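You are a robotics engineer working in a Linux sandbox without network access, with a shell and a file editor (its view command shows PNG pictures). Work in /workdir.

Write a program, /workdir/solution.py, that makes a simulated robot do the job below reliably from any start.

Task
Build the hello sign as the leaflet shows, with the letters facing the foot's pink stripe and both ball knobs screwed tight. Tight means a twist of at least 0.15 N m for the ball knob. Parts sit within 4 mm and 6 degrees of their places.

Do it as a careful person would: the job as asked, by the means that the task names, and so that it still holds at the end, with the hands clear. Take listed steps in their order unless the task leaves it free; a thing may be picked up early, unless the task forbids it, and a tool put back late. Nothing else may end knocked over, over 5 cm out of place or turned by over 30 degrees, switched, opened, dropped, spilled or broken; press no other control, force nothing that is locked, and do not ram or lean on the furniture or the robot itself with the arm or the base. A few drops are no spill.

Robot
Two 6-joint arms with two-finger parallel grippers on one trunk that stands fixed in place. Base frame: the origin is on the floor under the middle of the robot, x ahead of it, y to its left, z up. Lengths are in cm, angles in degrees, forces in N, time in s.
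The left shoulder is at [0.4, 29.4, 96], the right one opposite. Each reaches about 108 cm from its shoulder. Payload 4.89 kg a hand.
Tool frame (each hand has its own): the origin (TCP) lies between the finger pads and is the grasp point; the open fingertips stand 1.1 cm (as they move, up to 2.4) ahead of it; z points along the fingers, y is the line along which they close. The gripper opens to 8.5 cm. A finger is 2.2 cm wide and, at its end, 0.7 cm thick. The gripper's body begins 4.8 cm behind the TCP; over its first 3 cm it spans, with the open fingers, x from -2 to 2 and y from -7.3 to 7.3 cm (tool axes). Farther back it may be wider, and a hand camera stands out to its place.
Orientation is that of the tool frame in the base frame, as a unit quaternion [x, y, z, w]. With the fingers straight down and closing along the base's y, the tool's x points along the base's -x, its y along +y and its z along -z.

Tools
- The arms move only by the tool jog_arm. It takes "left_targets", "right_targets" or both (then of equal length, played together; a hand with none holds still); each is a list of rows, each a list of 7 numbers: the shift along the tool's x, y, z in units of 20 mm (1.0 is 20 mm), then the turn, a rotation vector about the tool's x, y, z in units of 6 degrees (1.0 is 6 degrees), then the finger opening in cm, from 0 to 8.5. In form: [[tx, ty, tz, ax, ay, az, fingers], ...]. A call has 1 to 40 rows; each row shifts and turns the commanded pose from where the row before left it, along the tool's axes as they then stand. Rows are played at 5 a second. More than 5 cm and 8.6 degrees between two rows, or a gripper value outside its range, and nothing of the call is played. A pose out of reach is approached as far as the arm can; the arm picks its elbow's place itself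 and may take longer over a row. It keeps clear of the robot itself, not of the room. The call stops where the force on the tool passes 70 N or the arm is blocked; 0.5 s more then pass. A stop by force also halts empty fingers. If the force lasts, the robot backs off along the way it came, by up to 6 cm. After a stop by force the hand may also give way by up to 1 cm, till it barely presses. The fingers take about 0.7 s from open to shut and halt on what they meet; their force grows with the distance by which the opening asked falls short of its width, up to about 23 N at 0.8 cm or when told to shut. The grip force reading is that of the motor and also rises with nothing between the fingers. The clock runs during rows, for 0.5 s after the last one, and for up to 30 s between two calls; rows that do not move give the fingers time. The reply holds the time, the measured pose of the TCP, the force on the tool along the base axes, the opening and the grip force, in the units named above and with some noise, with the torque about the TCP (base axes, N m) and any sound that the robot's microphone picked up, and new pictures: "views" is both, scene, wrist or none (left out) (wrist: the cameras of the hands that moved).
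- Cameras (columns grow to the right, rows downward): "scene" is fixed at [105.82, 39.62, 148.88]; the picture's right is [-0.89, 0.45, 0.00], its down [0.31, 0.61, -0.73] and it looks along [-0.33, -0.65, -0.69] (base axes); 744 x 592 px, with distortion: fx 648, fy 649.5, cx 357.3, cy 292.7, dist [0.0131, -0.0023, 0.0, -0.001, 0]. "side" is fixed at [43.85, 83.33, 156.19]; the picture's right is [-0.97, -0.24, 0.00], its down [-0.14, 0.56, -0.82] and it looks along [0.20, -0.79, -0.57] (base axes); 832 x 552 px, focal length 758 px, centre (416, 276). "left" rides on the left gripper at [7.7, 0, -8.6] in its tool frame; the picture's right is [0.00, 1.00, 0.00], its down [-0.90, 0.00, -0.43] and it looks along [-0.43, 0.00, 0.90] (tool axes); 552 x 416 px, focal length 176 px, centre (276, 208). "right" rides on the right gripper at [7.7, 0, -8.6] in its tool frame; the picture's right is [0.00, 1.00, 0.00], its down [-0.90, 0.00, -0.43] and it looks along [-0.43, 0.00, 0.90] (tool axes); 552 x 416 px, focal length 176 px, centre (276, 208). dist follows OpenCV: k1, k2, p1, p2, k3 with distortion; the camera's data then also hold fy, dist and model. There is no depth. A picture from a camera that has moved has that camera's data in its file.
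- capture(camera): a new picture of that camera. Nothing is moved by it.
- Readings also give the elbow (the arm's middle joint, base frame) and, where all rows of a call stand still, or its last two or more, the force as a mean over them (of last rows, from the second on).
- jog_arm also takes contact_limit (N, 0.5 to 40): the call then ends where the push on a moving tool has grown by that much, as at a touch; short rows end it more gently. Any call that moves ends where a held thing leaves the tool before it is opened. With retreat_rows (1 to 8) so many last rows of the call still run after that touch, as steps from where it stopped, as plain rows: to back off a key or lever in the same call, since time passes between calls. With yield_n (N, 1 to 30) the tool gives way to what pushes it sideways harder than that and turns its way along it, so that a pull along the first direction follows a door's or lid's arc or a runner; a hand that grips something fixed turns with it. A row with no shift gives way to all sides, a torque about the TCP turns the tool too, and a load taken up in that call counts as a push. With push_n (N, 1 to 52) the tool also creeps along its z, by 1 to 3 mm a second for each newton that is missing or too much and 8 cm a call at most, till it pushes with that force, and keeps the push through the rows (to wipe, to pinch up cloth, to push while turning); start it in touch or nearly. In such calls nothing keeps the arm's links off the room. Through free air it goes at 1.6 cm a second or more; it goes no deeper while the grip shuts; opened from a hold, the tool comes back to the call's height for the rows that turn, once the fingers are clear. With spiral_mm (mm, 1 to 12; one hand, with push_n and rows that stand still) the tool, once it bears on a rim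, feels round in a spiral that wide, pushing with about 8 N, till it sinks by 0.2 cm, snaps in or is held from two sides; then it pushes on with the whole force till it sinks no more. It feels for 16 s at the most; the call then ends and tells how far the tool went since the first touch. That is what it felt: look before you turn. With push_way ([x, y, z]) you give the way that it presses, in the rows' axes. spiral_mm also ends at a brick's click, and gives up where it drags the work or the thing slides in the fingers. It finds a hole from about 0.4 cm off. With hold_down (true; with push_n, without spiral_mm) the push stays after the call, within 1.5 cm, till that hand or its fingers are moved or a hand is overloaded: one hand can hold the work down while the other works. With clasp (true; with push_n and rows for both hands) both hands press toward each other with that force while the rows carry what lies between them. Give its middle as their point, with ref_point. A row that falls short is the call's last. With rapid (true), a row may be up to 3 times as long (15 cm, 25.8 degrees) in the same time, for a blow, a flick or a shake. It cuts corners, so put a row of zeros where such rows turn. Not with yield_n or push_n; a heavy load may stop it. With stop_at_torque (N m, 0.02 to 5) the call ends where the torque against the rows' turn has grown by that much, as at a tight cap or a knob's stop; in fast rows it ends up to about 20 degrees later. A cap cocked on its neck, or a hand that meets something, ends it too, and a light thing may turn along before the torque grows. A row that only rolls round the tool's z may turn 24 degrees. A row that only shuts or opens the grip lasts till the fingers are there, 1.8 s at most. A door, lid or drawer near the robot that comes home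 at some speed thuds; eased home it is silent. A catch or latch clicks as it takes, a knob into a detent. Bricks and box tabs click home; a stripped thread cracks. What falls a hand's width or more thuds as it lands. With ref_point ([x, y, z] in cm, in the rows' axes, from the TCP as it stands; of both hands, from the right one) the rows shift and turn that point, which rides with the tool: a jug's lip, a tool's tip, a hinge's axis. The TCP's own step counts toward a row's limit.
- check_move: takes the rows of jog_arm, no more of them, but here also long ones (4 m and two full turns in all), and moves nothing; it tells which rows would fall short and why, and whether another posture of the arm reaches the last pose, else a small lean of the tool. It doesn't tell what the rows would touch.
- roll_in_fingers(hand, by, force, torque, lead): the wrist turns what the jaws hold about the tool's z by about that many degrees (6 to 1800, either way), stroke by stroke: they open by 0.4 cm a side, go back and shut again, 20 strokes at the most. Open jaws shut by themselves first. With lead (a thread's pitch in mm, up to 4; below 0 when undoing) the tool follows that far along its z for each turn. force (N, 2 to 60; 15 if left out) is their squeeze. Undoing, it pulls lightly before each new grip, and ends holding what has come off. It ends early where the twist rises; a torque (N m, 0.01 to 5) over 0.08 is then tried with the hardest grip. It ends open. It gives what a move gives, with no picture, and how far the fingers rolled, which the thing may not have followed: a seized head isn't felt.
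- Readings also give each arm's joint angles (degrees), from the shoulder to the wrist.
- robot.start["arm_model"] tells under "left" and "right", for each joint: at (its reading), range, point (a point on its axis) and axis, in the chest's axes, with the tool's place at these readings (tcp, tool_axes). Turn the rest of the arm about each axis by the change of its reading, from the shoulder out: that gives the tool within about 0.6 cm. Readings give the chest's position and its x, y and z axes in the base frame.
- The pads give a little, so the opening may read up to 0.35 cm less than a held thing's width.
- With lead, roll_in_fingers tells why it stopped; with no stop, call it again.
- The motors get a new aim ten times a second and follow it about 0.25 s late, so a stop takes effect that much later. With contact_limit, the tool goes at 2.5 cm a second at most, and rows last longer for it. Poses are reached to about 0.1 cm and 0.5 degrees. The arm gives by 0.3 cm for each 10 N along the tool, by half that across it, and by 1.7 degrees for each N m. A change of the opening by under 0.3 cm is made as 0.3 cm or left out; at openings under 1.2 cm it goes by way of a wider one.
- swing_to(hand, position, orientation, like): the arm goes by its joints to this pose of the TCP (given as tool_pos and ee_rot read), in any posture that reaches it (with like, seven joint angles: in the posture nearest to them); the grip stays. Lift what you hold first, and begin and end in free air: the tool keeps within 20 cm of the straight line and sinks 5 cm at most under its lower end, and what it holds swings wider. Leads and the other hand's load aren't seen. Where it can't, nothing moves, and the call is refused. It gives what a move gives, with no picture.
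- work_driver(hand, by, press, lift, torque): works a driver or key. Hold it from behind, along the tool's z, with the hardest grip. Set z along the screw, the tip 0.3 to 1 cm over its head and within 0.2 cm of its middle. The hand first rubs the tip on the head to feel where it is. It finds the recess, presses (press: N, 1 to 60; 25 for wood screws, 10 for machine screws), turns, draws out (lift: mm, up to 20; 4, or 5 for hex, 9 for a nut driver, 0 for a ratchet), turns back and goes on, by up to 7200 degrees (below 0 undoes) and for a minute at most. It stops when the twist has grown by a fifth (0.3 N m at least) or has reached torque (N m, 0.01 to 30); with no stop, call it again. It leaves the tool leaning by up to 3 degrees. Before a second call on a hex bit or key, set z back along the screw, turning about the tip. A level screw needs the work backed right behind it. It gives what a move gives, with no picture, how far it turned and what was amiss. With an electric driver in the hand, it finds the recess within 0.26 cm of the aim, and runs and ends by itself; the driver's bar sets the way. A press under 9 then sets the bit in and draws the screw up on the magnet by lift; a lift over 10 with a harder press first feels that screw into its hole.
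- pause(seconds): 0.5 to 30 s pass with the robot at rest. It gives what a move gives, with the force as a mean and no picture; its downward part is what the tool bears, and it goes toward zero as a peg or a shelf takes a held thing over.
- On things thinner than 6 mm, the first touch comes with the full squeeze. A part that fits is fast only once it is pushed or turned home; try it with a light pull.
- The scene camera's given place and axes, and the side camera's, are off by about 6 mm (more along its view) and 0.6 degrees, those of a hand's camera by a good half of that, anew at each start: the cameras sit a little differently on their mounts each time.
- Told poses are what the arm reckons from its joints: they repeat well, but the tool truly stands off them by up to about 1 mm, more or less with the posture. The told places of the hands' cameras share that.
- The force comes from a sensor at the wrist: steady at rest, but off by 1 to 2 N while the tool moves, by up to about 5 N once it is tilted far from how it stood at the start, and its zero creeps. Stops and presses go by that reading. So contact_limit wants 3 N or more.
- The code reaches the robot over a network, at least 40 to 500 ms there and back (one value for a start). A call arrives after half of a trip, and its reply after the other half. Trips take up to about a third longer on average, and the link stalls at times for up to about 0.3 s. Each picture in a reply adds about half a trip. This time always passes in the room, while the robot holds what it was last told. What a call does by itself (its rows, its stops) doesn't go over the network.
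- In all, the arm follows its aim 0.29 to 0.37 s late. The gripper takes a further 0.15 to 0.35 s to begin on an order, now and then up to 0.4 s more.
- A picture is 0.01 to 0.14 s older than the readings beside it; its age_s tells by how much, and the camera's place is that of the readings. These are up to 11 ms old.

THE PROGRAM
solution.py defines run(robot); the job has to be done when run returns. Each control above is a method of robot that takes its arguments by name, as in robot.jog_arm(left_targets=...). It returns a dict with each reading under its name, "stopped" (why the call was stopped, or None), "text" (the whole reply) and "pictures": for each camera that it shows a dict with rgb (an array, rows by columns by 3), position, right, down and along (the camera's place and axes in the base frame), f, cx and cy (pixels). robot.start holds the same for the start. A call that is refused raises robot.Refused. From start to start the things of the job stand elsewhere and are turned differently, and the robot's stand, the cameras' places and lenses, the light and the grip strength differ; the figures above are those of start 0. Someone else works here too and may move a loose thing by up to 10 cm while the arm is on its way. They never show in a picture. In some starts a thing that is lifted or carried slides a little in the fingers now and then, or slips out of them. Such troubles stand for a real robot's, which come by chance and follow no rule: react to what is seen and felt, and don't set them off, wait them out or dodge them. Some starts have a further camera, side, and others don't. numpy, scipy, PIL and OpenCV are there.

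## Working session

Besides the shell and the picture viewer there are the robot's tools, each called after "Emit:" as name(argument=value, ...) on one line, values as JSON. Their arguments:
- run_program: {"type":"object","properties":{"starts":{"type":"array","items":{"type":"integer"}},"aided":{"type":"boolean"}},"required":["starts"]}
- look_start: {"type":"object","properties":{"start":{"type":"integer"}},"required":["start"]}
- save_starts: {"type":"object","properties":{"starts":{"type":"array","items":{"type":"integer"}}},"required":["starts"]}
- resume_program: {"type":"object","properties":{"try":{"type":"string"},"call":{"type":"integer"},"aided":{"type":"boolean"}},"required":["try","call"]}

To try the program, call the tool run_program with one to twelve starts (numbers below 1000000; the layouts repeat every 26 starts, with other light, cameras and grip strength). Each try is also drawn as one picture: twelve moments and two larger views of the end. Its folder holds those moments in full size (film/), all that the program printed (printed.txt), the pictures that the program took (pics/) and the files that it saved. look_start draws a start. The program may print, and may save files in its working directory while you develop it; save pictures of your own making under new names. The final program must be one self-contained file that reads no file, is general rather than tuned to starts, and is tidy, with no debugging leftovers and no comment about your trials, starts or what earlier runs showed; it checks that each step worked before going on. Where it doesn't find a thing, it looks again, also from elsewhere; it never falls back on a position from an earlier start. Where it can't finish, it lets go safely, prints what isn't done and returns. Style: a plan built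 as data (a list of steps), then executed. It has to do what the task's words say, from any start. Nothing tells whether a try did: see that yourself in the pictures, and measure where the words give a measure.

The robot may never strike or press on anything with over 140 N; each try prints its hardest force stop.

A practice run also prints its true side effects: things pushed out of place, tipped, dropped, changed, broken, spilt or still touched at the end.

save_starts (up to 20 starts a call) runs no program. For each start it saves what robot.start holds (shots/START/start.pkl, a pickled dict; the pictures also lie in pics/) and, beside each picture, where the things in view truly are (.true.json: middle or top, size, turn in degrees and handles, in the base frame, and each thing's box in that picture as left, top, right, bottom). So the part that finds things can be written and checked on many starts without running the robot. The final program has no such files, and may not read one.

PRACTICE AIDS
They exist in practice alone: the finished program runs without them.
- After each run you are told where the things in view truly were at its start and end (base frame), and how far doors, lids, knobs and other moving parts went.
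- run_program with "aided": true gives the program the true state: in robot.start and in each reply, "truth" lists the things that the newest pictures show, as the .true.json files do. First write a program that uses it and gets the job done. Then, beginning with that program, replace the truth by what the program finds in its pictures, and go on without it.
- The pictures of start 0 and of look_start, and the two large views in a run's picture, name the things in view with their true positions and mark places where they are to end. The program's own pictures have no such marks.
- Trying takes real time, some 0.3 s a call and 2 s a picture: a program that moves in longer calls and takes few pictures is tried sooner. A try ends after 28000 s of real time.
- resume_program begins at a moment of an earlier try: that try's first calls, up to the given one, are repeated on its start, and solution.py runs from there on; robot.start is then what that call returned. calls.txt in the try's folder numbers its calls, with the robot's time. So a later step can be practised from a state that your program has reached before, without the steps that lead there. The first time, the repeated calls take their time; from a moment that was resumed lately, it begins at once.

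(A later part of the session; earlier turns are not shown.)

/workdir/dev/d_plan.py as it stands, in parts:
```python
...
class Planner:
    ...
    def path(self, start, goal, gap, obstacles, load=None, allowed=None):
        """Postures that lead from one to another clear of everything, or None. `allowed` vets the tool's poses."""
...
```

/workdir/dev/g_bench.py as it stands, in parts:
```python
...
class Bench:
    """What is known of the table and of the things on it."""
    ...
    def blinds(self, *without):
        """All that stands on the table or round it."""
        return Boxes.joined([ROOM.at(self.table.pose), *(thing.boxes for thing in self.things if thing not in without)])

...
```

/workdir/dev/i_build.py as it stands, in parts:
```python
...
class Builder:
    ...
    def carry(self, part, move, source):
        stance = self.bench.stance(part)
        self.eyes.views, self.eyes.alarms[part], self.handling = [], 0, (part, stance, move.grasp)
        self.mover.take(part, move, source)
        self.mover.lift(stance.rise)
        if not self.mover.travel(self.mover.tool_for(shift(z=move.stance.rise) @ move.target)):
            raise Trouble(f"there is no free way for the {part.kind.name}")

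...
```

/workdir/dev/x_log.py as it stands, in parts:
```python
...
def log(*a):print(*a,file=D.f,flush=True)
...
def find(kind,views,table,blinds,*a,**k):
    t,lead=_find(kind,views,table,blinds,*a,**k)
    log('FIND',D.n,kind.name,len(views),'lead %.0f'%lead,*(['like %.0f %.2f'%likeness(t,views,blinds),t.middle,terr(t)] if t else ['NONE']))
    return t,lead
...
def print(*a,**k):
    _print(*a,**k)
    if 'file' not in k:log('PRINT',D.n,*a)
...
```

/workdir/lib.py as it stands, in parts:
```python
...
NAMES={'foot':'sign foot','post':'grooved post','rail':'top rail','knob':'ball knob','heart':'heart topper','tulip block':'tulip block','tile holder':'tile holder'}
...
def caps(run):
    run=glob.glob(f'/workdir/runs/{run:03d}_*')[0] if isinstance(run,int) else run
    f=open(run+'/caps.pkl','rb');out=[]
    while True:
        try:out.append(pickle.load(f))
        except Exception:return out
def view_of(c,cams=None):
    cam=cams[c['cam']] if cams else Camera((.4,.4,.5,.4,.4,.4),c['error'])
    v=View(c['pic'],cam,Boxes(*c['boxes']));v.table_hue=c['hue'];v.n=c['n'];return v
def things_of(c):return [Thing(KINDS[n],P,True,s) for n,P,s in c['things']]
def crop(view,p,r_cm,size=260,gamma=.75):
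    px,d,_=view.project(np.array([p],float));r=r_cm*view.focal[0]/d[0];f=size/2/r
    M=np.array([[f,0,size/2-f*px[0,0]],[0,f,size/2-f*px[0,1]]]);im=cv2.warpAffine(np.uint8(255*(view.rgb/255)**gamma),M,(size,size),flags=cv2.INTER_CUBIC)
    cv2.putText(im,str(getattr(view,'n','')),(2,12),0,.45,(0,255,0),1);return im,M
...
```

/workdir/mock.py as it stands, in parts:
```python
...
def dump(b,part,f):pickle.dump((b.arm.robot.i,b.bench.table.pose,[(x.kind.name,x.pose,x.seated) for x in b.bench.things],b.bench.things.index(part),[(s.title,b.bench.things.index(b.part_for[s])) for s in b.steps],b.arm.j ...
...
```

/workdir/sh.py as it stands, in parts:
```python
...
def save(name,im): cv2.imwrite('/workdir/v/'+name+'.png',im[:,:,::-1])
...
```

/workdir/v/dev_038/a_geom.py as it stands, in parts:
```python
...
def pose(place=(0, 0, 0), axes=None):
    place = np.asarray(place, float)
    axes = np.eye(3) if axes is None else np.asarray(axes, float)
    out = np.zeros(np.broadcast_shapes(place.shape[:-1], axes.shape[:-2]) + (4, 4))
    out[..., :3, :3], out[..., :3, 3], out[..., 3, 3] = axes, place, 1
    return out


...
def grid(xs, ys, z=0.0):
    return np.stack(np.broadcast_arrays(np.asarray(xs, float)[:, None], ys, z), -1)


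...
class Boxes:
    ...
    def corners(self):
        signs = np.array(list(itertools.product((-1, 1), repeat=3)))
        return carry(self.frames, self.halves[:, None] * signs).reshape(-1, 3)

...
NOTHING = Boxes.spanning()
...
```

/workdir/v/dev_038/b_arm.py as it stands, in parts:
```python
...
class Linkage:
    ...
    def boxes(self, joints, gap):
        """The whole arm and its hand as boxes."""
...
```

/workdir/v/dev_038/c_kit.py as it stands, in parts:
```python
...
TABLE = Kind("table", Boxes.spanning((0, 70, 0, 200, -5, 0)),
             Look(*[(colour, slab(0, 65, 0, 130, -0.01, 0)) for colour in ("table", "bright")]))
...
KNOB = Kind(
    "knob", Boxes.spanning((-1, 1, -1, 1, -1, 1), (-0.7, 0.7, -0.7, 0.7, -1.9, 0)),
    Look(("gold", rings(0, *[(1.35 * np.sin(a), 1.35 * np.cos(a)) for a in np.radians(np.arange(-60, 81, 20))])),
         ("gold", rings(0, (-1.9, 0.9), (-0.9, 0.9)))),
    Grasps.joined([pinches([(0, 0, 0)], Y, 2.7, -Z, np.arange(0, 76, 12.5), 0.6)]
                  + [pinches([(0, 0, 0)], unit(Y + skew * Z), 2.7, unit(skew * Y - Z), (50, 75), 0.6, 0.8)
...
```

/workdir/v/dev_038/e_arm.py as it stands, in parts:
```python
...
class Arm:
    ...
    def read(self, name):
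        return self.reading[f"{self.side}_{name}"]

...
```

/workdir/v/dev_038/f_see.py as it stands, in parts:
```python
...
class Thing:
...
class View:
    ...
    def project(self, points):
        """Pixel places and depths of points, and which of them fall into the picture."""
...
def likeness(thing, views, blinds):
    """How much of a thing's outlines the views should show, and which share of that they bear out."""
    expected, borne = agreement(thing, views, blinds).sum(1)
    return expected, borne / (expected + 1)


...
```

```bash
cd /workdir && cat lib.py; cat sh.py | head -40; cat t46.py; cat ed.py; cat par.sh
```

```text
import sh,glob,sys,json,pickle,time
for f in ('a_geom','b_arm','c_kit','d_plan','e_arm','f_see','g_bench','h_eyes','i_build'): exec(compile(open(f'/workdir/dev/{f}.py').read(),f,'exec'))
np.set_printoptions(precision=2,suppress=True,linewidth=190)
def draw(view,things,blinds,f=2,box=None):
    im=sh.up(np.uint8(255*(view.rgb/255)**.7),f).copy()
    for t in things:
        o=Outline(t,view,blinds(t));m=o.matches()
        for p,w,k in zip(o.pixels,o.weights,m):
            if w>.02:cv2.circle(im,tuple(int(x) for x in ((p+.5)*f-.5)*16),8,(0,255,0) if k>.3 else (255,0,0),-1,cv2.LINE_AA,4)
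    if box is not None:
        c=(view.project(box[0][None])[0][0]*f).astype(int);r=box[1]*f;im=cv2.copyMakeBorder(im,2000,2000,2000,2000,0)[2000+c[1]-r:2000+c[1]+r,2000+c[0]-r:2000+c[0]+r]
    return im
def start_views(i):
    st=pickle.load(open(f'/workdir/shots/{i}/start.pkl','rb')) if isinstance(i,int) else i
    rb=Boxes.joined([Linkage(h,st).boxes(np.delete(st[h+'_joint angles'],2),8.5) for h in('left','right')])
    return [View(p,Camera((.4,.4,.5,.4,.4,.4) if c in('left','right') else (.6,.6,1,.6,.6,.6)),rb) for c,p in st['pictures'].items() if c!='side']
def data_views(run):
    S=sh.load(run);st=pickle.load(open(f'/workdir/runs/{run}/start.pkl','rb'));tr={}
    for s in S:
        for t in s['r']['truth']:tr[(t['name'],tuple(t['centre']))]=t
    h=S[1]['cam'];o='left' if h=='right' else 'right';L=Linkage(h,st);q=np.delete(st[o+'_joint angles'],2)
    idle=Linkage(o,st).boxes([q[0],-30,115,85,90,q[5]],8.5);cams={h:Camera((.4,.4,.5,.4,.4,.4)),'scene':Camera((.6,.6,1,.6,.6,.6))};V=[]
    for s in S:
        p=s['pic']
        if s['cam']==h:T=pose(p['position'],np.stack([p['right'],p['down'],p['along']],1))@inverse(CAMERA_IN_TOOL)
        else:T=L.tool(np.delete(st[h+'_joint angles'],2));T[2,3]=106
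        V.append(View(p,cams[s['cam']],Boxes.joined([idle,L.boxes(L.solve(T)[0],8.5)])))
    return V,list(cams.values()),list(tr.values()),st
NAMES={'foot':'sign foot','post':'grooved post','rail':'top rail','knob':'ball knob','heart':'heart topper','tulip block':'tulip block','tile holder':'tile holder'}
def true_pose(t):
    n=t['name'];P=pose(t['centre'])@turn(Z,t['yaw']);tilt=t['tilt']
    return {'sign foot':lambda:P@shift(z=-2),'tulip block':lambda:P@shift(z=-1.6),'tile holder':lambda:P@shift(z=-1.15)@turn(Z,90),
      'grooved post':lambda:P@turn(X,90 if tilt>45 else 0)@shift(z=-12.35),'letter tile':lambda:P@turn(X,-90 if tilt>45 else 0)@shift(y=.1),'top rail':lambda:P,
      'heart topper':lambda:P@shift(z=-2.25),'wooden tulip':lambda:P@shift(z=-t['size'][2]/2),'ball knob':lambda:P@turn(Y,-tilt)@shift(z=.27)}[n]()
def error(th,tr):
    k=th.kind;n=NAMES.get(k.name,'letter tile' if 'letter' in k.name else 'wooden tulip')
    c=[Thing(k,true_pose(t)) for t in tr if t['name']==n]
    if not c:return None
    b=min(c,key=lambda o:np.linalg.norm(o.middle-th.middle))
    return th.middle-b.middle,min(apart(th.pose@a,b.pose)[1] for a in k.alike)
KINDS={k.name:k for k in (*PARTS,FOOT,BLOCK,HOLDER,LEAFLET)}
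def caps(run):
    run=glob.glob(f'/workdir/runs/{run:03d}_*')[0] if isinstance(run,int) else run
    f=open(run+'/caps.pkl','rb');out=[]
    while True:
        try:out.append(pickle.load(f))
        except Exception:return out
def view_of(c,cams=None):
    cam=cams[c['cam']] if cams else Camera((.4,.4,.5,.4,.4,.4),c['error'])
    v=View(c['pic'],cam,Boxes(*c['boxes']));v.table_hue=c['hue'];v.n=c['n'];return v
def things_of(c):return [Thing(KINDS[n],P,True,s) for n,P,s in c['things']]
def crop(view,p,r_cm,size=260,gamma=.75):
    px,d,_=view.project(np.array([p],float));r=r_cm*view.focal[0]/d[0];f=size/2/r
    M=np.array([[f,0,size/2-f*px[0,0]],[0,f,size/2-f*px[0,1]]]);im=cv2.warpAffine(np.uint8(255*(view.rgb/255)**gamma),M,(size,size),flags=cv2.INTER_CUBIC)
    cv2.putText(im,str(getattr(view,'n','')),(2,12),0,.45,(0,255,0),1);return im,M
def crop_fit(view,thing,blinds,r_cm,p=None,size=260):
    im,M=crop(view,thing.middle if p is None else p,r_cm,size);o=Outline(thing,view,blinds)
    for q,w,k in zip(o.pixels@M[:,:2].T+M[:,2],o.weights,o.matches()):
        if w>.02:cv2.circle(im,tuple(int(x) for x in q),1,(0,255,0) if k>.3 else (255,0,0),-1)
    return im
def sets(which=None):
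    for n,(D,T,things) in pickle.load(open('/workdir/v/sets.pkl','rb')).items():
        if which and n not in which:continue
        V=[];cams={}
        for d in D:
            v=View.__new__(View);vars(v).update(d['d']);v.rgb=v.rgb.astype(np.float32);v.robot_boxes=Boxes(*d['rb'])
            v.camera=cams.setdefault(d['scene'],camera_for('scene' if d['scene'] else 'x'));v.camera.error=d['err'];V.append(v)
        b=Bench(Thing(TABLE,T));b.things=[Thing(KINDS[k],P) for k,P in things if k!='leaflet' or 1];b.unknown=NOTHING
        yield n,V,b
import pickle,cv2,numpy as np,sys
def load(run): return pickle.load(open(f'/workdir/runs/{run}/shots.pkl','rb'))
def grid(ims,n):
    h=max(i.shape[0] for i in ims);w=max(i.shape[1] for i in ims)
    ims=[cv2.copyMakeBorder(i,0,h-i.shape[0],0,w-i.shape[1],0) for i in ims]
    while len(ims)%n: ims.append(ims[0]*0)
    return np.vstack([np.hstack(ims[i:i+n]) for i in range(0,len(ims),n)])
def up(im,f): return cv2.resize(im,None,fx=f,fy=f,interpolation=cv2.INTER_CUBIC)
def save(name,im): cv2.imwrite('/workdir/v/'+name+'.png',im[:,:,::-1])
from scipy.spatial.transform import Rotation as Ro
def toolT(s,h):
    return None
def rect(pic,o,ex,ey,xr,yr,ppc=30,gridstep=1,gamma=.6):
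    xs=np.arange(xr[0],xr[1],1/ppc);ys=np.arange(yr[0],yr[1],1/ppc)
    P=np.array(o,float)+xs[None,:,None]*np.array(ex,float)+ys[:,None,None]*np.array(ey,float)
    d=P-pic['position'];z=d@pic['along']
    u=d@pic['right']/z*pic['f']+pic['cx']-.5;v=d@pic['down']/z*pic.get('fy',pic['f'])+pic['cy']-.5
    im=cv2.remap(pic['rgb'],u.astype('f'),v.astype('f'),cv2.INTER_CUBIC)
    im=(255*(im/255.)**gamma).astype(np.uint8)
    if gridstep:
        ov=im.copy()
        for x in np.arange(np.ceil(xr[0]),xr[1],gridstep):
            c=int(round((x-xr[0])*ppc));cv2.line(ov,(c,0),(c,im.shape[0]),(0,255,255) if x else (0,255,0),1)
        for y in np.arange(np.ceil(yr[0]),yr[1],gridstep):
            c=int(round((y-yr[0])*ppc));cv2.line(ov,(0,c),(im.shape[1],c),(0,255,255) if y else (0,255,0),1)
        im=cv2.addWeighted(im,.7,ov,.3,0)
        for x in np.arange(np.ceil(xr[0]),xr[1],gridstep): cv2.putText(im,'%g'%x,(int((x-xr[0])*ppc)+1,10),0,.35,(0,0,255),1)
        for y in np.arange(np.ceil(yr[0]),yr[1],gridstep): cv2.putText(im,'%g'%y,(1,int((y-yr[0])*ppc)-1),0,.35,(0,0,255),1)
    return im
exec(open('lib.py').read())
# survey replay on real runs
for run in sys.argv[1:]:
    C=caps('/workdir/runs/'+run)[:12];cams={c['cam']:camera_for(c['cam']) for c in C};V=[view_of(c,cams) for c in C];t0=time.time()
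    tr=list({(t['name'],tuple(t['centre'])):t for c in C for t in c['truth']}.values())
    e=Eyes.__new__(Eyes);e.bench=b=Bench(Thing(TABLE,C[0]['table']));e.cameras=cams;k=[0]
    def look(*a):
        if k[0]==0:e.views=list(V)
        k[0]+=1
    e.look=look;e.capture=lambda *a:None;info={}
    _f0=globals().setdefault('_f0',find)
    def find(kind,views,*a):
        t,l=_f0(kind,views,*a);info['last']=(l,likeness(t,views,a[1])[1] if t else 0);return t,l
    def search(thing):
        if not e.spot(thing):print('NONE',thing.kind.name);thing.pose=shift(z=-100)
        thing.info=info['last']
    e.search=search;e.survey()
    print(run,'%.0fs'%(time.time()-t0),b.table.pose[:3,3],heading(b.table.pose[:3,0]),{k:c.error*[1,1,1,57,57,57] for k,c in cams.items()})
    print(' '.join(f"{t.kind.name.replace('letter ','')[:6]}:{t.info[0]:.0f}/{t.info[1]:.2f}/{np.abs(x[0]).max():.2f}" for t in b.things[1:] for x in [error(t,tr)] if x))
def sub(f,a,b,c=1):
    f='/workdir/dev/'+f+'.py';s=open(f).read();assert a in s,(f,a);assert c==0 or s.count(a)==1,('many',f,a);open(f,'w').write(s.replace(a,b))
def cut(f,a,b,new):
    f='/workdir/dev/'+f+'.py';s=open(f).read();i=s.index(a);j=s.index(b,i+1) if b else len(s);open(f,'w').write(s[:i]+new+s[j:])
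#!/bin/bash
# par.sh script args... : two halves in parallel
export OMP_NUM_THREADS=1 OPENBLAS_NUM_THREADS=1
s=$1;shift;a=("$@");n=$(( (${#a[@]}+1)/2 ))
python3 $s ${a[@]:0:$n} > v/o1.txt 2>&1 & python3 $s ${a[@]:$n} > v/o2.txt 2>&1; wait; cat v/o1.txt v/o2.txt
```

```bash
cd /workdir
cat > t60.py <<'E'
exec(open('lib.py').read())
# t60.py RUN_START kindname x y z r n0 n1 : crops around a place
run,r=sys.argv[1],float(sys.argv[5]);p=np.array(list(map(float,sys.argv[2:5])));a,b=int(sys.argv[6]),int(sys.argv[7])
ims=[]
for c in caps('/workdir/runs/'+run):
    if a<=c['n']<=b:
        v=view_of(c)
        if v.project(p[None])[2][0]:ims.append(crop(v,p,r,320)[0])
sh.save('a',sh.grid(ims[:12],4))
E
python3 t60.py 041_start22 63 55 75 13 730 800
```

```text
(no output)
```

View /workdir/v/a.png

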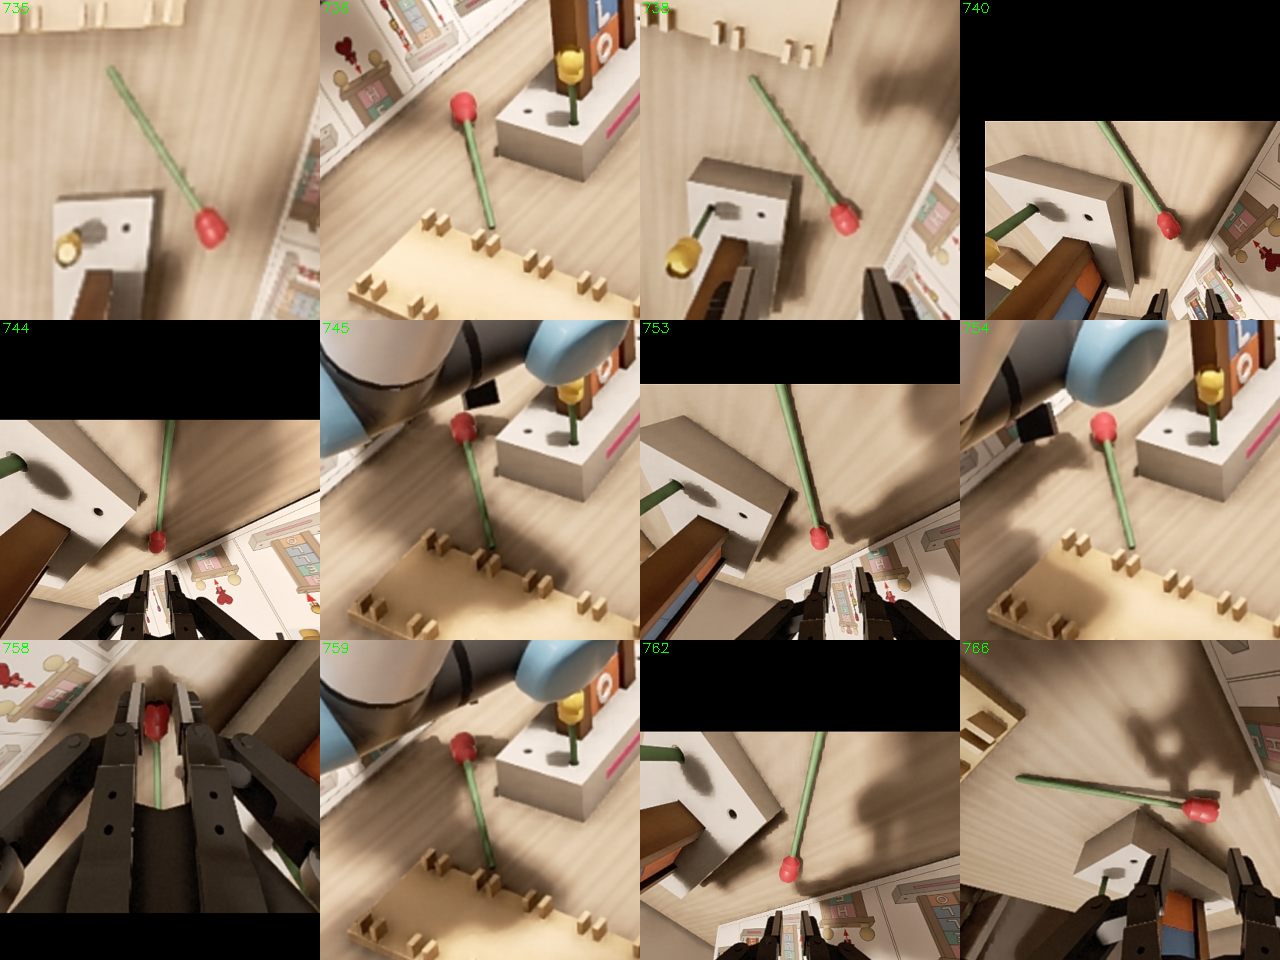

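```bash
cd /workdir && cat mock.py; (./par.sh mock.py {0..25} > v/mock_all.txt 2>&1 &) ; python3 t60.py 041_start14 96 -3 76 15 88 125
```

```text
exec(open('lib.py').read())
import types,traceback,os
W=pickle.load(open('v/worlds.pkl','rb'))
KINDS={k.name:k for k in (*PARTS,FOOT,BLOCK,HOLDER,LEAFLET)}
VERB=int(os.environ.get('V',0))
class Refused(Exception):pass
class Fake:
    Refused=Refused
    def __init__(s,i):
        s.start=pickle.load(open(f'/workdir/shots/{i}/start.pkl','rb'));s.r=dict(s.start);s.calls=s.rows=s.pics=0;s.b=None;s.log=[]
        s.L={h:Linkage(h,s.start) for h in('left','right')}
    def jog_arm(s,views=None,**kw):
        h='left' if 'left_targets' in kw else 'right';rows=kw[h+'_targets'];s.calls+=1;s.rows+=len(rows)
        T=pose(s.r[h+'_tool_pos'],Rotation.from_quat(s.r[h+'_ee_rot']).as_matrix());q0=np.delete(s.r[h+'_joint angles'],2)
        assert 1<=len(rows)<=40
        for r in rows:
            assert np.linalg.norm(r[:3])*2<=5 and np.linalg.norm(r[3:6])*6<=8.6,r
            T=twisted(T,np.r_[2*np.array(r[:3]),np.radians(6*np.array(r[3:6]))]);q,ok=s.L[h].solve(T)
            if np.abs(q-q0).max()>40:print('JUMP',q0,q)
            if not ok and (np.maximum(JOINT_LOW-q,q-JOINT_HIGH).max()>2):print('OUT',q)
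            q0=q
        g=rows[-1][6]
        if g==0:g=s.b.mover.width or 0
        s.r['stopped']=None
        s.r=dict(s.r);s.r.update({h+'_tool_pos':T[:3,3],h+'_ee_rot':Rotation.from_matrix(T[:3,:3]).as_quat(),h+'_joint angles':np.insert(q,2,0),h+'_finger_gap':g,'stopped':None})
        return s.r
    def pause(s,**kw):return s.r
    def roll_in_fingers(s,**kw):
        s.r=dict(s.r,stopped='the twist at the wrist rose to the torque asked for');return s.r
def capture(e,name=None):
    e.arm.robot.pics+=1;v=types.SimpleNamespace(frame=e.arm.tool@CAMERA_IN_TOOL if name is None else pose((105,39,148)));e.views.append(v);return v
Eyes.capture=capture
Eyes.refit=lambda *a,**k:True
Eyes.glance=lambda e:[e.capture(),e.capture("scene")]
def spot(e,t):t.sure=True;return True
Eyes.spot=spot
def survey(e):
    for p in SURVEY:e.look(e.bench.place(*p),FAR)
    e.bench.things=[Thing(KINDS[n],P,True) for n,P in W[e.arm.robot.i][1]];e.bench.unknown=NOTHING;e.arm.robot.world=e.bench
Eyes.survey=survey
_pick=Builder.pick_up
def pick(b,e):
    t=time.process_time();m=_pick(b,e);part,then=e.part,e.then
    g=part.kind.grasps;sl=lambda P:round(np.degrees(np.arccos(min(1,-(P@g.tools[m.grasp])[2,2]))))
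    n=part.kind.name.replace('letter ','').replace(' tulip','')
    b.arm.robot.log.append(n+('' if m.last else '~' if then is None else '^'))
    if VERB:print(f'  {part.kind.name:14} last {m.last} aside {then is not None} cost {m.cost:.1f} w {g.widths[m.grasp]} slants {sl(m.source)} {sl(m.target)} wider {m.wider} to',(inverse(b.bench.table.pose)@m.target)[:3,3],f'{time.process_time()-t:.1f}s')
    return m
Builder.pick_up=pick
_drag=Mover.drag
def drag(m,tool,step):
    m.arm.robot.log.append('DRAG');_drag(m,tool,step)
    if VERB:print('  drag',inverse(m.bench.table.pose)[:3,:3]@step,'slant %.0f'%np.degrees(np.arccos(min(1,-tool[2,2]))))
Mover.drag=drag
_init=Builder.__init__
def init(b,robot,plan):robot.b=b;_init(b,robot,plan)
Builder.do=lambda b,step:getattr(b,step.action)(step)
def dump(b,part,f):pickle.dump((b.arm.robot.i,b.bench.table.pose,[(x.kind.name,x.pose,x.seated) for x in b.bench.things],b.bench.things.index(part),[(s.title,b.bench.things.index(b.part_for[s])) for s in b.steps],b.arm.joints),open(f,'wb'))
def give_up(b):traceback.print_exc(0);dump(b,b.part_for[b.steps[0]],f'v/fail_{b.arm.robot.i}.pkl')
Builder.give_up=give_up
Builder.__init__=init
if __name__=='__main__':
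  for i in map(int,sys.argv[1:]):
    r=Fake(i);r.i=i;find_table=lambda v:Thing(TABLE,W[i][0]);t=time.process_time();err=''
    try:run(r)
    except BaseException as e:err=repr(e)+(traceback.format_exc() if not isinstance(e,(Trouble,SystemExit)) else '')
    print(i,f'{time.process_time()-t:.0f}s calls {r.calls} rows {r.rows} pics {r.pics}',' '.join(r.log),err,flush=True)
```

View /workdir/v/a.png

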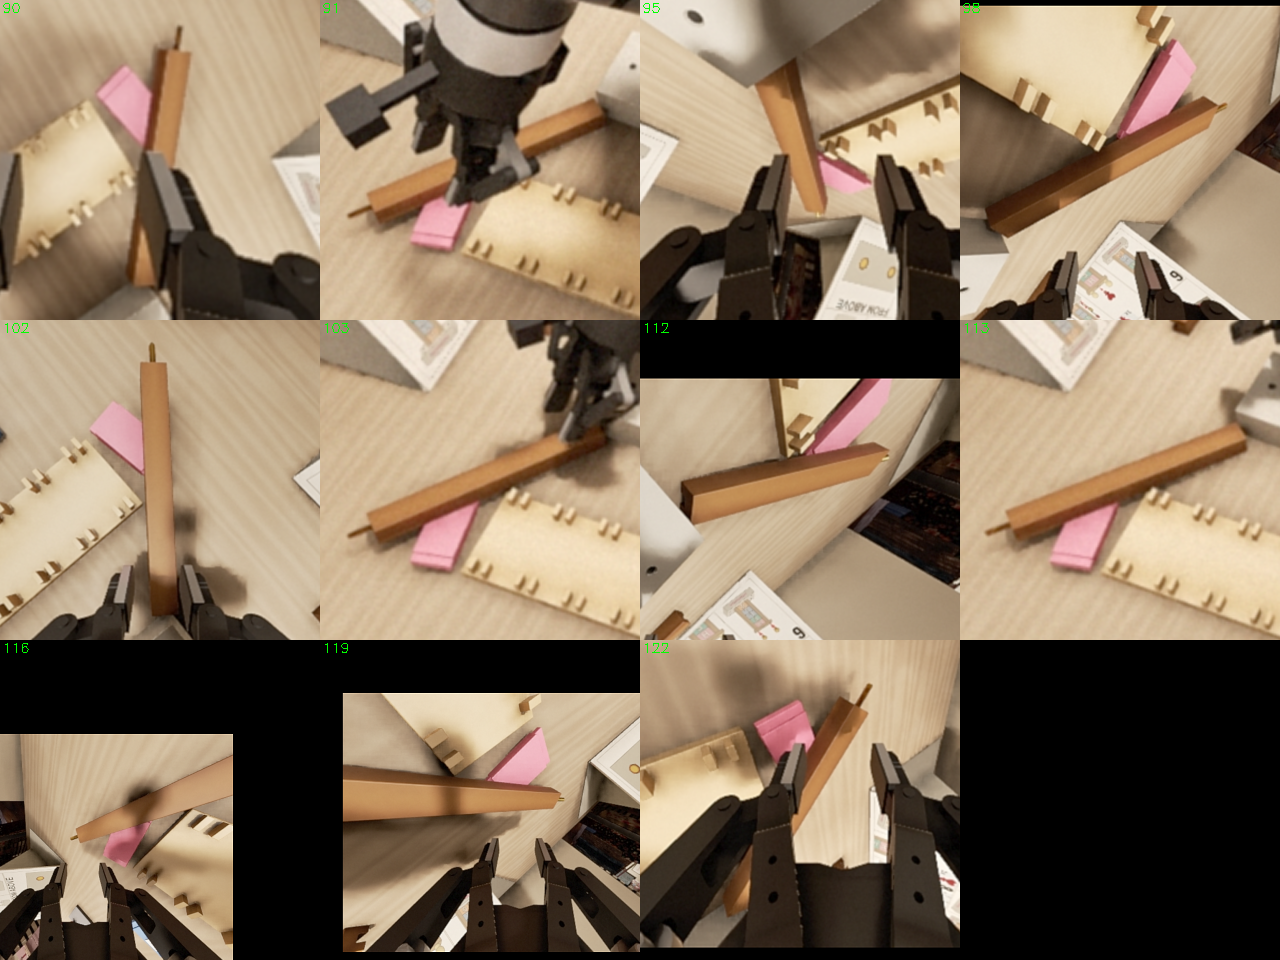

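```bash
cd /workdir && cat > t61.py <<'E'
import glob,re,numpy as np
R=[]
for f in sorted(glob.glob('runs/0[34]*/log.txt')):
    if int(f[5:8])<36:continue
    for l in open(f):
        m=re.match(r'REFIT (\d+) check_bench\S* (.*) (True|False|None) like (\S+) (\S+) moved (\S+) (\S+) \|.*-> err \[([^\]]*)\]',l)
        if m:R.append((f[5:16],m[1],m[2],m[3],float(m[4]),float(m[5]),float(m[6]),float(m[7]),np.abs([float(x) for x in m[8].split()]).max()))
print(len(R))
for r in sorted(R,key=lambda r:r[5])[:32]:print(r)
print([r for r in R if r[6]>.4 and r[5]>.7])
E
python3 t61.py; sleep 420; cat v/mock_all.txt v/o1.txt v/o2.txt | cut -c1-250
```

```text
252
('038_start21', '316', 'knob', 'False', 47.0, -0.06, 0.0, 0.0, np.float64(2.94))
('038_start24', '434', 'knob', 'False', 52.0, 0.02, 0.0, 0.0, np.float64(2.48))
('041_start22', '759', 'red tulip', 'False', 52.0, 0.04, 0.0, 0.0, np.float64(12.83))
('041_start14', '127', 'knob', 'False', 52.0, 0.08, 0.0, 0.0, np.float64(2.21))
('036_start18', '57', 'post', 'True', 157.0, 0.36, 0.88, 0.5, np.float64(3.88))
('038_start24', '525', 'knob', 'True', 54.0, 0.44, 0.02, 0.3, np.float64(0.08))
('036_start5/', '1031', 'post', 'True', 43.0, 0.46, 0.04, 0.1, np.float64(0.22))
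('036_start5/', '948', 'post', 'True', 43.0, 0.47, 0.03, 0.0, np.float64(0.23))
('036_start5/', '109', 'post', 'True', 45.0, 0.48, 0.05, 0.0, np.float64(0.21))
('036_start5/', '296', 'post', 'True', 45.0, 0.48, 0.03, 0.0, np.float64(0.2))
('036_start5/', '622', 'post', 'True', 44.0, 0.48, 0.04, 0.0, np.float64(0.2))
('041_start22', '799', 'red tulip', 'True', 142.0, 0.48, 0.02, 0.1, np.float64(8.03))
('036_start5/', '87', 'post', 'True', 43.0, 0.49, 0.11, 0.2, np.float64(0.22))
('036_start5/', '723', 'post', 'True', 43.0, 0.49, 0.01, 0.1, np.float64(0.26))
('036_start5/', '748', 'post', 'True', 44.0, 0.49, 0.02, 0.0, np.float64(0.23))
('036_start5/', '1150', 'post', 'True', 45.0, 0.49, 0.05, 0.1, np.float64(0.22))
('036_start5/', '1341', 'post', 'True', 44.0, 0.49, 0.03, 0.1, np.float64(0.25))
('036_start5/', '238', 'post', 'True', 44.0, 0.5, 0.03, 0.0, np.float64(0.21))
('036_start5/', '544', 'post', 'True', 45.0, 0.5, 0.04, 0.0, np.float64(0.26))
('036_start5/', '674', 'post', 'True', 44.0, 0.5, 0.02, 0.0, np.float64(0.18))
('036_start5/', '1196', 'post', 'True', 43.0, 0.5, 0.03, 0.0, np.float64(0.19))
('036_start5/', '1217', 'post', 'True', 44.0, 0.5, 0.04, 0.1, np.float64(0.19))
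('036_start5/', '268', 'post', 'True', 45.0, 0.51, 0.04, 0.1, np.float64(0.23))
('036_start5/', '522', 'post', 'True', 44.0, 0.51, 0.01, 0.1, np.float64(0.21))
('036_start5/', '326', 'post', 'True', 45.0, 0.52, 0.02, 0.0, np.float64(0.21))
('036_start5/', '597', 'post', 'True', 45.0, 0.52, 0.02, 0.0, np.float64(0.24))
('036_start5/', '694', 'post', 'True', 43.0, 0.52, 0.07, 0.0, np.float64(0.26))
('036_start5/', '777', 'post', 'True', 44.0, 0.52, 0.02, 0.0, np.float64(0.22))
('036_start5/', '876', 'post', 'True', 43.0, 0.52, 0.04, 0.0, np.float64(0.24))
('036_start5/', '930', 'post', 'True', 45.0, 0.52, 0.02, 0.0, np.float64(0.24))
('036_start5/', '969', 'post', 'True', 44.0, 0.52, 0.03, 0.0, np.float64(0.21))
('036_start5/', '1289', 'post', 'True', 45.0, 0.52, 0.1, 0.1, np.float64(0.25))
[('038_start21', '121', 'post', 'True', 152.0, 0.9, 0.43, 0.5, np.float64(0.22)), ('038_start24', '274', 'post', 'True', 176.0, 0.76, 0.47, 1.9, np.float64(0.05)), ('038_start24', '389', 'letter H', 'True', 109.0, 0.81, 0.52, 0.2, np.float64(0.05)), ('041_start8/', '315', 'letter L', 'True', 135.0, 0.94, 0.43, 1.1, np.float64(0.2))]
0 41s calls 384 rows 2642 pics 107 DRAG post~ post post~ post O L L~ L E~ E H rail knob~ knob knob~ knob red^ heart~ heart yellow red purple 
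1 34s calls 373 rows 2630 pics 103 L^ post~ post post~ post O L L~ L E H rail~ rail knob~ knob knob~ knob red^ heart yellow red purple 
2 37s calls 350 rows 2449 pics 101 post~ post post O L L E H rail~ rail knob~ knob~ knob knob~ knob red^ heart yellow red purple 
3 33s calls 351 rows 2368 pics 99 post~ post post~ post O L L~ L E H rail knob~ knob knob~ knob red^ heart yellow red purple 
4 48s calls 401 rows 2774 pics 109 foot post~ post~ post post~ post O L L~ L E H rail knob~ knob knob~ knob red^ purple^ heart yellow red purple 
5 43s calls 330 rows 2350 pics 99 post post~ post O L L E H rail knob~ knob knob~ knob~ knob heart~ heart yellow red purple 
6 37s calls 382 rows 2589 pics 105 L^ post~ post post~ post O~ O L L E~ E H rail knob~ knob knob~ knob red^ heart yellow red purple 
7 44s calls 356 rows 2307 pics 101 foot post~ post post~ post O L L E H rail knob~ knob knob~ knob red^ heart yellow red purple 
8 46s calls 431 rows 2873 pics 119 foot L^ post~ post post~ post O L L~ L E~ E DRAG H~ H DRAG rail~ rail knob~ knob knob~ knob red^ purple^ heart yellow red purple 
9 40s calls 382 rows 2524 pics 107 post~ post post~ post O~ O L L~ L E H~ H rail~ rail knob~ knob knob~ knob red^ heart yellow red purple 
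10 41s calls 416 rows 2846 pics 109 post~ post~ post post~ post O~ O~ O L L~ L E~ E H rail DRAG knob~ knob knob~ knob red^ heart yellow red purple 
13 36s calls 383 rows 2603 pics 101 post~ post post~ post O~ O L L E H~ H rail~ rail knob~ knob knob~ knob red^ heart yellow red purple 
14 137s calls 475 rows 3149 pics 121 E^ L^ post^ DRAG post^ H^ post post O knob^ E^ L~ L~ L L E H~ H~ H rail knob~ knob~ knob knob red^ purple^ heart yellow red purple 
15 38s calls 355 rows 2373 pics 101 L^ post~ post post~ post O L L E H~ H rail knob~ knob knob~ knob heart~ heart yellow red purple 
16 54s calls 407 rows 2690 pics 109 L^ DRAG H^ post~ post post~ post O~ O L L E H~ H rail knob~ knob knob~ knob~ knob red^ heart yellow red purple 
17 37s calls 371 rows 2471 pics 103 O^ post~ post post~ post O L~ L~ L L E H rail knob~ knob knob~ knob red^ heart yellow red purple 
18 49s calls 325 rows 2262 pics 95 post post~ post O~ O L L E H rail knob~ knob~ knob knob~ knob heart yellow red purple 
19 49s calls 369 rows 2505 pics 103 post~ post post~ post O~ O L L E H rail~ rail knob~ knob~ knob knob~ knob red^ heart yellow red purple 
20 33s calls 370 rows 2573 pics 101 L^ post~ post post~ post O L L E H~ H rail knob~ knob knob~ knob red^ heart yellow red purple 
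```

```bash
cd /workdir && cat > mkcases.py <<'E'
exec(open('lib.py').read())
import re,os
# collects the examine cases (after the survey) of the logged runs
os.makedirs('v/cases',exist_ok=True)
for d in sorted(glob.glob('runs/0*_start*')):
    if int(d[5:8])<int(sys.argv[1]) or not os.path.exists(d+'/log.txt'):continue
    L=open(d+'/log.txt').read().split('\n');C=caps(d);ev=[];seen=not any(l.startswith('TABLE') for l in L)
    for l in L:
        seen|=l.startswith('TABLE')
        m=re.match(r'FIND (\d+) (.*?) (\d+) lead (\S+) (like \S+ \S+ \[([^\]]*)\])?',l)
        if m and seen:ev.append((int(m[1]),m[2],int(m[3]),m[6] and np.array([float(x) for x in m[6].split()])))
    groups=[]
    for e in ev:
        if groups and groups[-1][-1][1]==e[1] and e[2]>groups[-1][-1][2] and e[0]-groups[-1][-1][0]<8:groups[-1].append(e)
        else:groups.append([e])
    for g in groups:
        n,name,k,_=g[-1];cs=[c for c in C if c['n']<=n][-k:]
        first=[c for c in C if c['n']<=g[0][0]][-1];last=cs[-1];own=[i for i,t in enumerate(first['things']) if t[0]==name]
        after=[c for c in C if c['n']>n];after=after[0] if after else last
        i=max(own,key=lambda i:np.abs(first['things'][i][1]-after['things'][i][1]).sum())
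        tr=list({(t['name'],tuple(t['centre'])):t for c in cs for t in c['truth']}.values())
        pickle.dump(dict(caps=cs,counts=[e[2] for e in g],i=i,things=first['things'],truth=tr),open(f'v/cases/{d[5:8]}_{d.split("start")[1]}_{n}.pkl','wb'))
E
python3 mkcases.py 36; ls v/cases | wc -l; ls v/cases | cut -d_ -f1,2 | uniq -c; du -sh v/cases; cat v/mock_all.txt | cut -c1-250 | grep -E '^(11|12|2[1-5]) '
```

```text
402
      8 036_18
     12 036_4
    273 036_5
     15 037_25
      8 038_10
     15 038_21
     11 038_24
     10 038_7
     13 040_24
      7 041_14
     19 041_22
     11 041_8
2.0G	v/cases
```

```bash
cd /workdir && rm v/cases/036_5_*; df -h . | tail -1; cat > cases.py <<'E'
exec(open('lib.py').read())
import os
# replays the find cases: error of the middle (cm), tilt found/true, share, lead
def terr(th,truth):
    k=th.kind;n=NAMES.get(k.name,'letter tile' if 'letter' in k.name else 'wooden tulip')
    c=[t for t in truth if t['name']==n]
    if not c:return 99,0,0
    cs=k.boxes.corners();mid=carry(th.pose,[(cs.min(0)+cs.max(0))/2 if k is not KNOB else (0,0,-.275)])[0]
    t=min(c,key=lambda t:np.linalg.norm(t['centre']-mid))
    return np.linalg.norm(mid-t['centre']),np.degrees(np.arccos(np.clip(th.pose[2,2],-1,1))),t['tilt']
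def load(f):
    d=pickle.load(open(f,'rb'));b=Bench(Thing(TABLE,d['caps'][0]['table']));b.things=things_of(d);b.unknown=NOTHING
    return d,b,b.things[d['i']],[view_of(c) for c in d['caps']]
if __name__=='__main__':
  for f in sys.argv[1:]:
    d,b,th,V=load(f);t0=time.process_time();out=[]
    for k in d['counts']:
        t,lead=find(th.kind,V[:k],b.table.pose,b.blinds(th),[th.pose])
        if not t:out.append(f'{k}:none');continue
        th.pose=t.pose;e=terr(t,d['truth']);s=likeness(t,V[:k],b.blinds(th))[1];bad=e[0]>.5 or abs(e[1]-e[2])>7
        out.append(f"{k}:{'!' if bad else ''}{e[0]:.1f} {e[1]:.0f}/{e[2]} s{s:.2f} l{lead:.0f}")
    print('BAD' if bad else '   ',os.path.basename(f)[:-4],th.kind.name.replace('letter ',''),' | '.join(out),f'{(time.process_time()-t0)/len(out):.1f}s',flush=True)
E
sleep 60; cat v/mock_all.txt | cut -c1-250 | grep -E '^(11|12|2[1-5]) '; ./par.sh cases.py v/cases/*.pkl > v/cases_old.txt; grep -c . v/cases_old.txt; grep '!' v/cases_old.txt
```

```text
/dev/vda        252G  5.9G   76G   8% /
128
BAD 036_18_36 tile holder 13:!0.9 0/0 s0.33 l0 0.9s
    036_4_348 knob 2:!0.1 95/75 s0.98 l7 | 3:0.1 75/75 s0.96 l14 0.8s
BAD 036_4_38 post 13:!1.6 90/90 s0.57 l2 | 14:!1.6 90/90 s0.49 l3 5.6s
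    037_25_210 post 2:!2.1 90/90 s0.77 l0 | 3:0.2 90/90 s0.73 l1 | 4:0.2 90/90 s0.66 l3 | 5:0.0 90/90 s0.76 l9 1.5s
BAD 038_10_213 knob 3:!0.0 62/75 s0.95 l6 | 4:!0.1 91/75 s0.92 l12 | 5:!0.1 91/75 s0.94 l19 1.2s
BAD 038_10_35 L 13:!0.9 0/0 s0.48 l6 3.7s
    038_10_385 knob 3:!1.0 114/75 s0.89 l2 | 4:0.1 75/75 s0.97 l18 0.9s
    038_10_44 post 14:!0.6 90/90 s0.50 l2 | 15:!0.8 90/90 s0.48 l1 | 16:0.1 90/90 s0.55 l5 9.5s
BAD 038_10_57 knob 17:0.4 75/75 s0.50 l3 | 18:!0.5 58/75 s0.66 l7 | 19:!0.5 58/75 s0.69 l9 | 20:!0.5 58/75 s0.76 l23 4.6s
BAD 038_21_36 post 13:!1.6 90/90 s0.74 l1 | 14:!1.6 90/90 s0.70 l1 2.6s
    038_24_195 post 2:!2.3 90/90 s0.86 l2 | 3:!2.3 90/90 s0.88 l2 | 4:0.1 90/90 s0.89 l2 | 5:0.1 90/90 s0.89 l15 1.0s
BAD 038_24_47 post 14:!0.9 94/90 s0.57 l0 | 15:!0.6 94/90 s0.53 l0 | 16:!0.5 92/90 s0.62 l8 6.2s
BAD 038_7_41 knob 14:!0.8 58/75 s0.84 l11 2.1s
BAD 040_24_133 knob 2:!0.2 75/128 s0.95 l2 | 3:!0.2 75/128 s0.85 l6 | 4:!0.3 75/128 s0.86 l5 | 5:!0.3 75/128 s0.84 l4 0.9s
BAD 040_24_149 knob 2:!0.1 75/90 s0.93 l11 | 3:!0.1 75/90 s0.90 l24 0.7s
BAD 040_24_186 knob 2:!0.1 75/127 s0.89 l5 | 3:!0.1 75/127 s0.88 l2 | 4:!0.2 75/127 s0.82 l14 | 5:!0.2 75/127 s0.77 l7 0.9s
BAD 040_24_205 knob 2:!0.3 75/127 s0.95 l11 | 3:!0.2 75/127 s0.83 l12 | 4:!0.2 75/127 s0.78 l12 | 5:!0.2 75/127 s0.77 l15 1.0s
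BAD 040_24_224 knob 2:!0.3 75/127 s0.95 l10 | 3:!0.2 75/127 s0.86 l11 | 4:!0.2 75/127 s0.77 l4 | 5:!0.2 75/127 s0.82 l21 1.0s
BAD 040_24_240 knob 2:!0.3 75/90 s0.77 l1 | 3:!0.0 75/90 s0.89 l12 | 4:!0.0 75/90 s0.98 l31 1.0s
BAD 041_14_190 post 2:0.4 90/86 s0.90 l2 | 3:0.4 90/86 s0.84 l1 | 4:!2.0 90/86 s0.85 l1 | 5:!1.4 90/86 s0.81 l0 1.3s
BAD 041_14_215 post 2:!1.8 90/90 s0.76 l2 | 3:!1.9 90/90 s0.80 l0 | 4:!1.9 90/90 s0.82 l1 | 5:!1.8 90/90 s0.82 l1 1.5s
BAD 041_14_98 post 2:0.2 90/86 s0.86 l1 | 3:!1.9 90/86 s0.88 l1 | 4:!1.9 90/86 s0.90 l2 | 5:!2.0 90/86 s0.82 l1 1.2s
BAD 041_22_643 yellow tulip 2:!5.4 84/170 s0.74 l25 | 3:!5.5 84/170 s0.66 l34 0.8s
BAD 041_22_659 yellow tulip 2:!7.9 84/84 s0.46 l9 | 3:!7.9 84/84 s0.52 l24 0.9s
    041_22_675 yellow tulip 2:!7.9 84/84 s0.43 l10 | 3:0.2 84/84 s0.94 l104 0.9s
BAD 041_22_740 red tulip 2:!10.9 17/86 s0.66 l26 | 3:!12.8 86/86 s0.54 l17 | 4:!12.7 86/86 s0.53 l28 1.1s
BAD 041_22_754 red tulip 2:!12.8 86/86 s0.71 l37 0.7s
BAD 041_22_772 red tulip 3:!12.7 86/86 s0.32 l-3 | 4:!12.7 86/86 s0.35 l0 | 5:!12.2 86/86 s0.39 l10 | 6:!12.3 86/86 s0.40 l17 1.3s
BAD 041_22_794 red tulip 2:!10.7 45/91 s0.58 l17 | 3:!11.2 52/91 s0.62 l30 1.1s
BAD 041_22_811 red tulip 2:!0.6 86/91 s0.97 l26 | 3:!0.5 86/91 s0.98 l70 0.8s
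    041_8_103 post 2:!2.3 90/90 s0.90 l1 | 3:0.1 90/90 s0.98 l8 | 4:0.1 90/90 s0.94 l11 | 5:0.1 90/90 s0.95 l23 1.1s
BAD 041_8_34 H 13:!1.4 18/0 s0.63 l72 4.1s
```

```bash
cd /workdir; pgrep -af mock; cat v/mock_all.txt | cut -c1-250 | grep -aE '^(11|12|2[1-5]) '; grep -aE 'rows' v/cases_old.txt v/o1.txt v/o2.txt | cut -c1-250 | tail; sed -i 's#v/o1.txt#v/o1_$$.txt#g; s#v/o2.txt#v/o2_$$.txt#g' par.sh; echo 'rm v/o?_$$.txt' >> par.sh; cat par.sh
```

```text
v/cases_old.txt:    040_225 48s calls 371 rows 2499 pics 103 L^ DRAG rail^ post~ post post~ post O L L E H rail knob~ knob knob~ knob red^ heart yellow red purple 
v/o2.txt:    040_225 48s calls 371 rows 2499 pics 103 L^ DRAG rail^ post~ post post~ post O L L E H rail knob~ knob knob~ knob red^ heart yellow red purple 
#!/bin/bash
# par.sh script args... : two halves in parallel
export OMP_NUM_THREADS=1 OPENBLAS_NUM_THREADS=1
s=$1;shift;a=("$@");n=$(( (${#a[@]}+1)/2 ))
python3 $s ${a[@]:0:$n} > v/o1_$$.txt 2>&1 & python3 $s ${a[@]:$n} > v/o2_$$.txt 2>&1; wait; cat v/o1_$$.txt v/o2_$$.txt
rm v/o?_$$.txt
```

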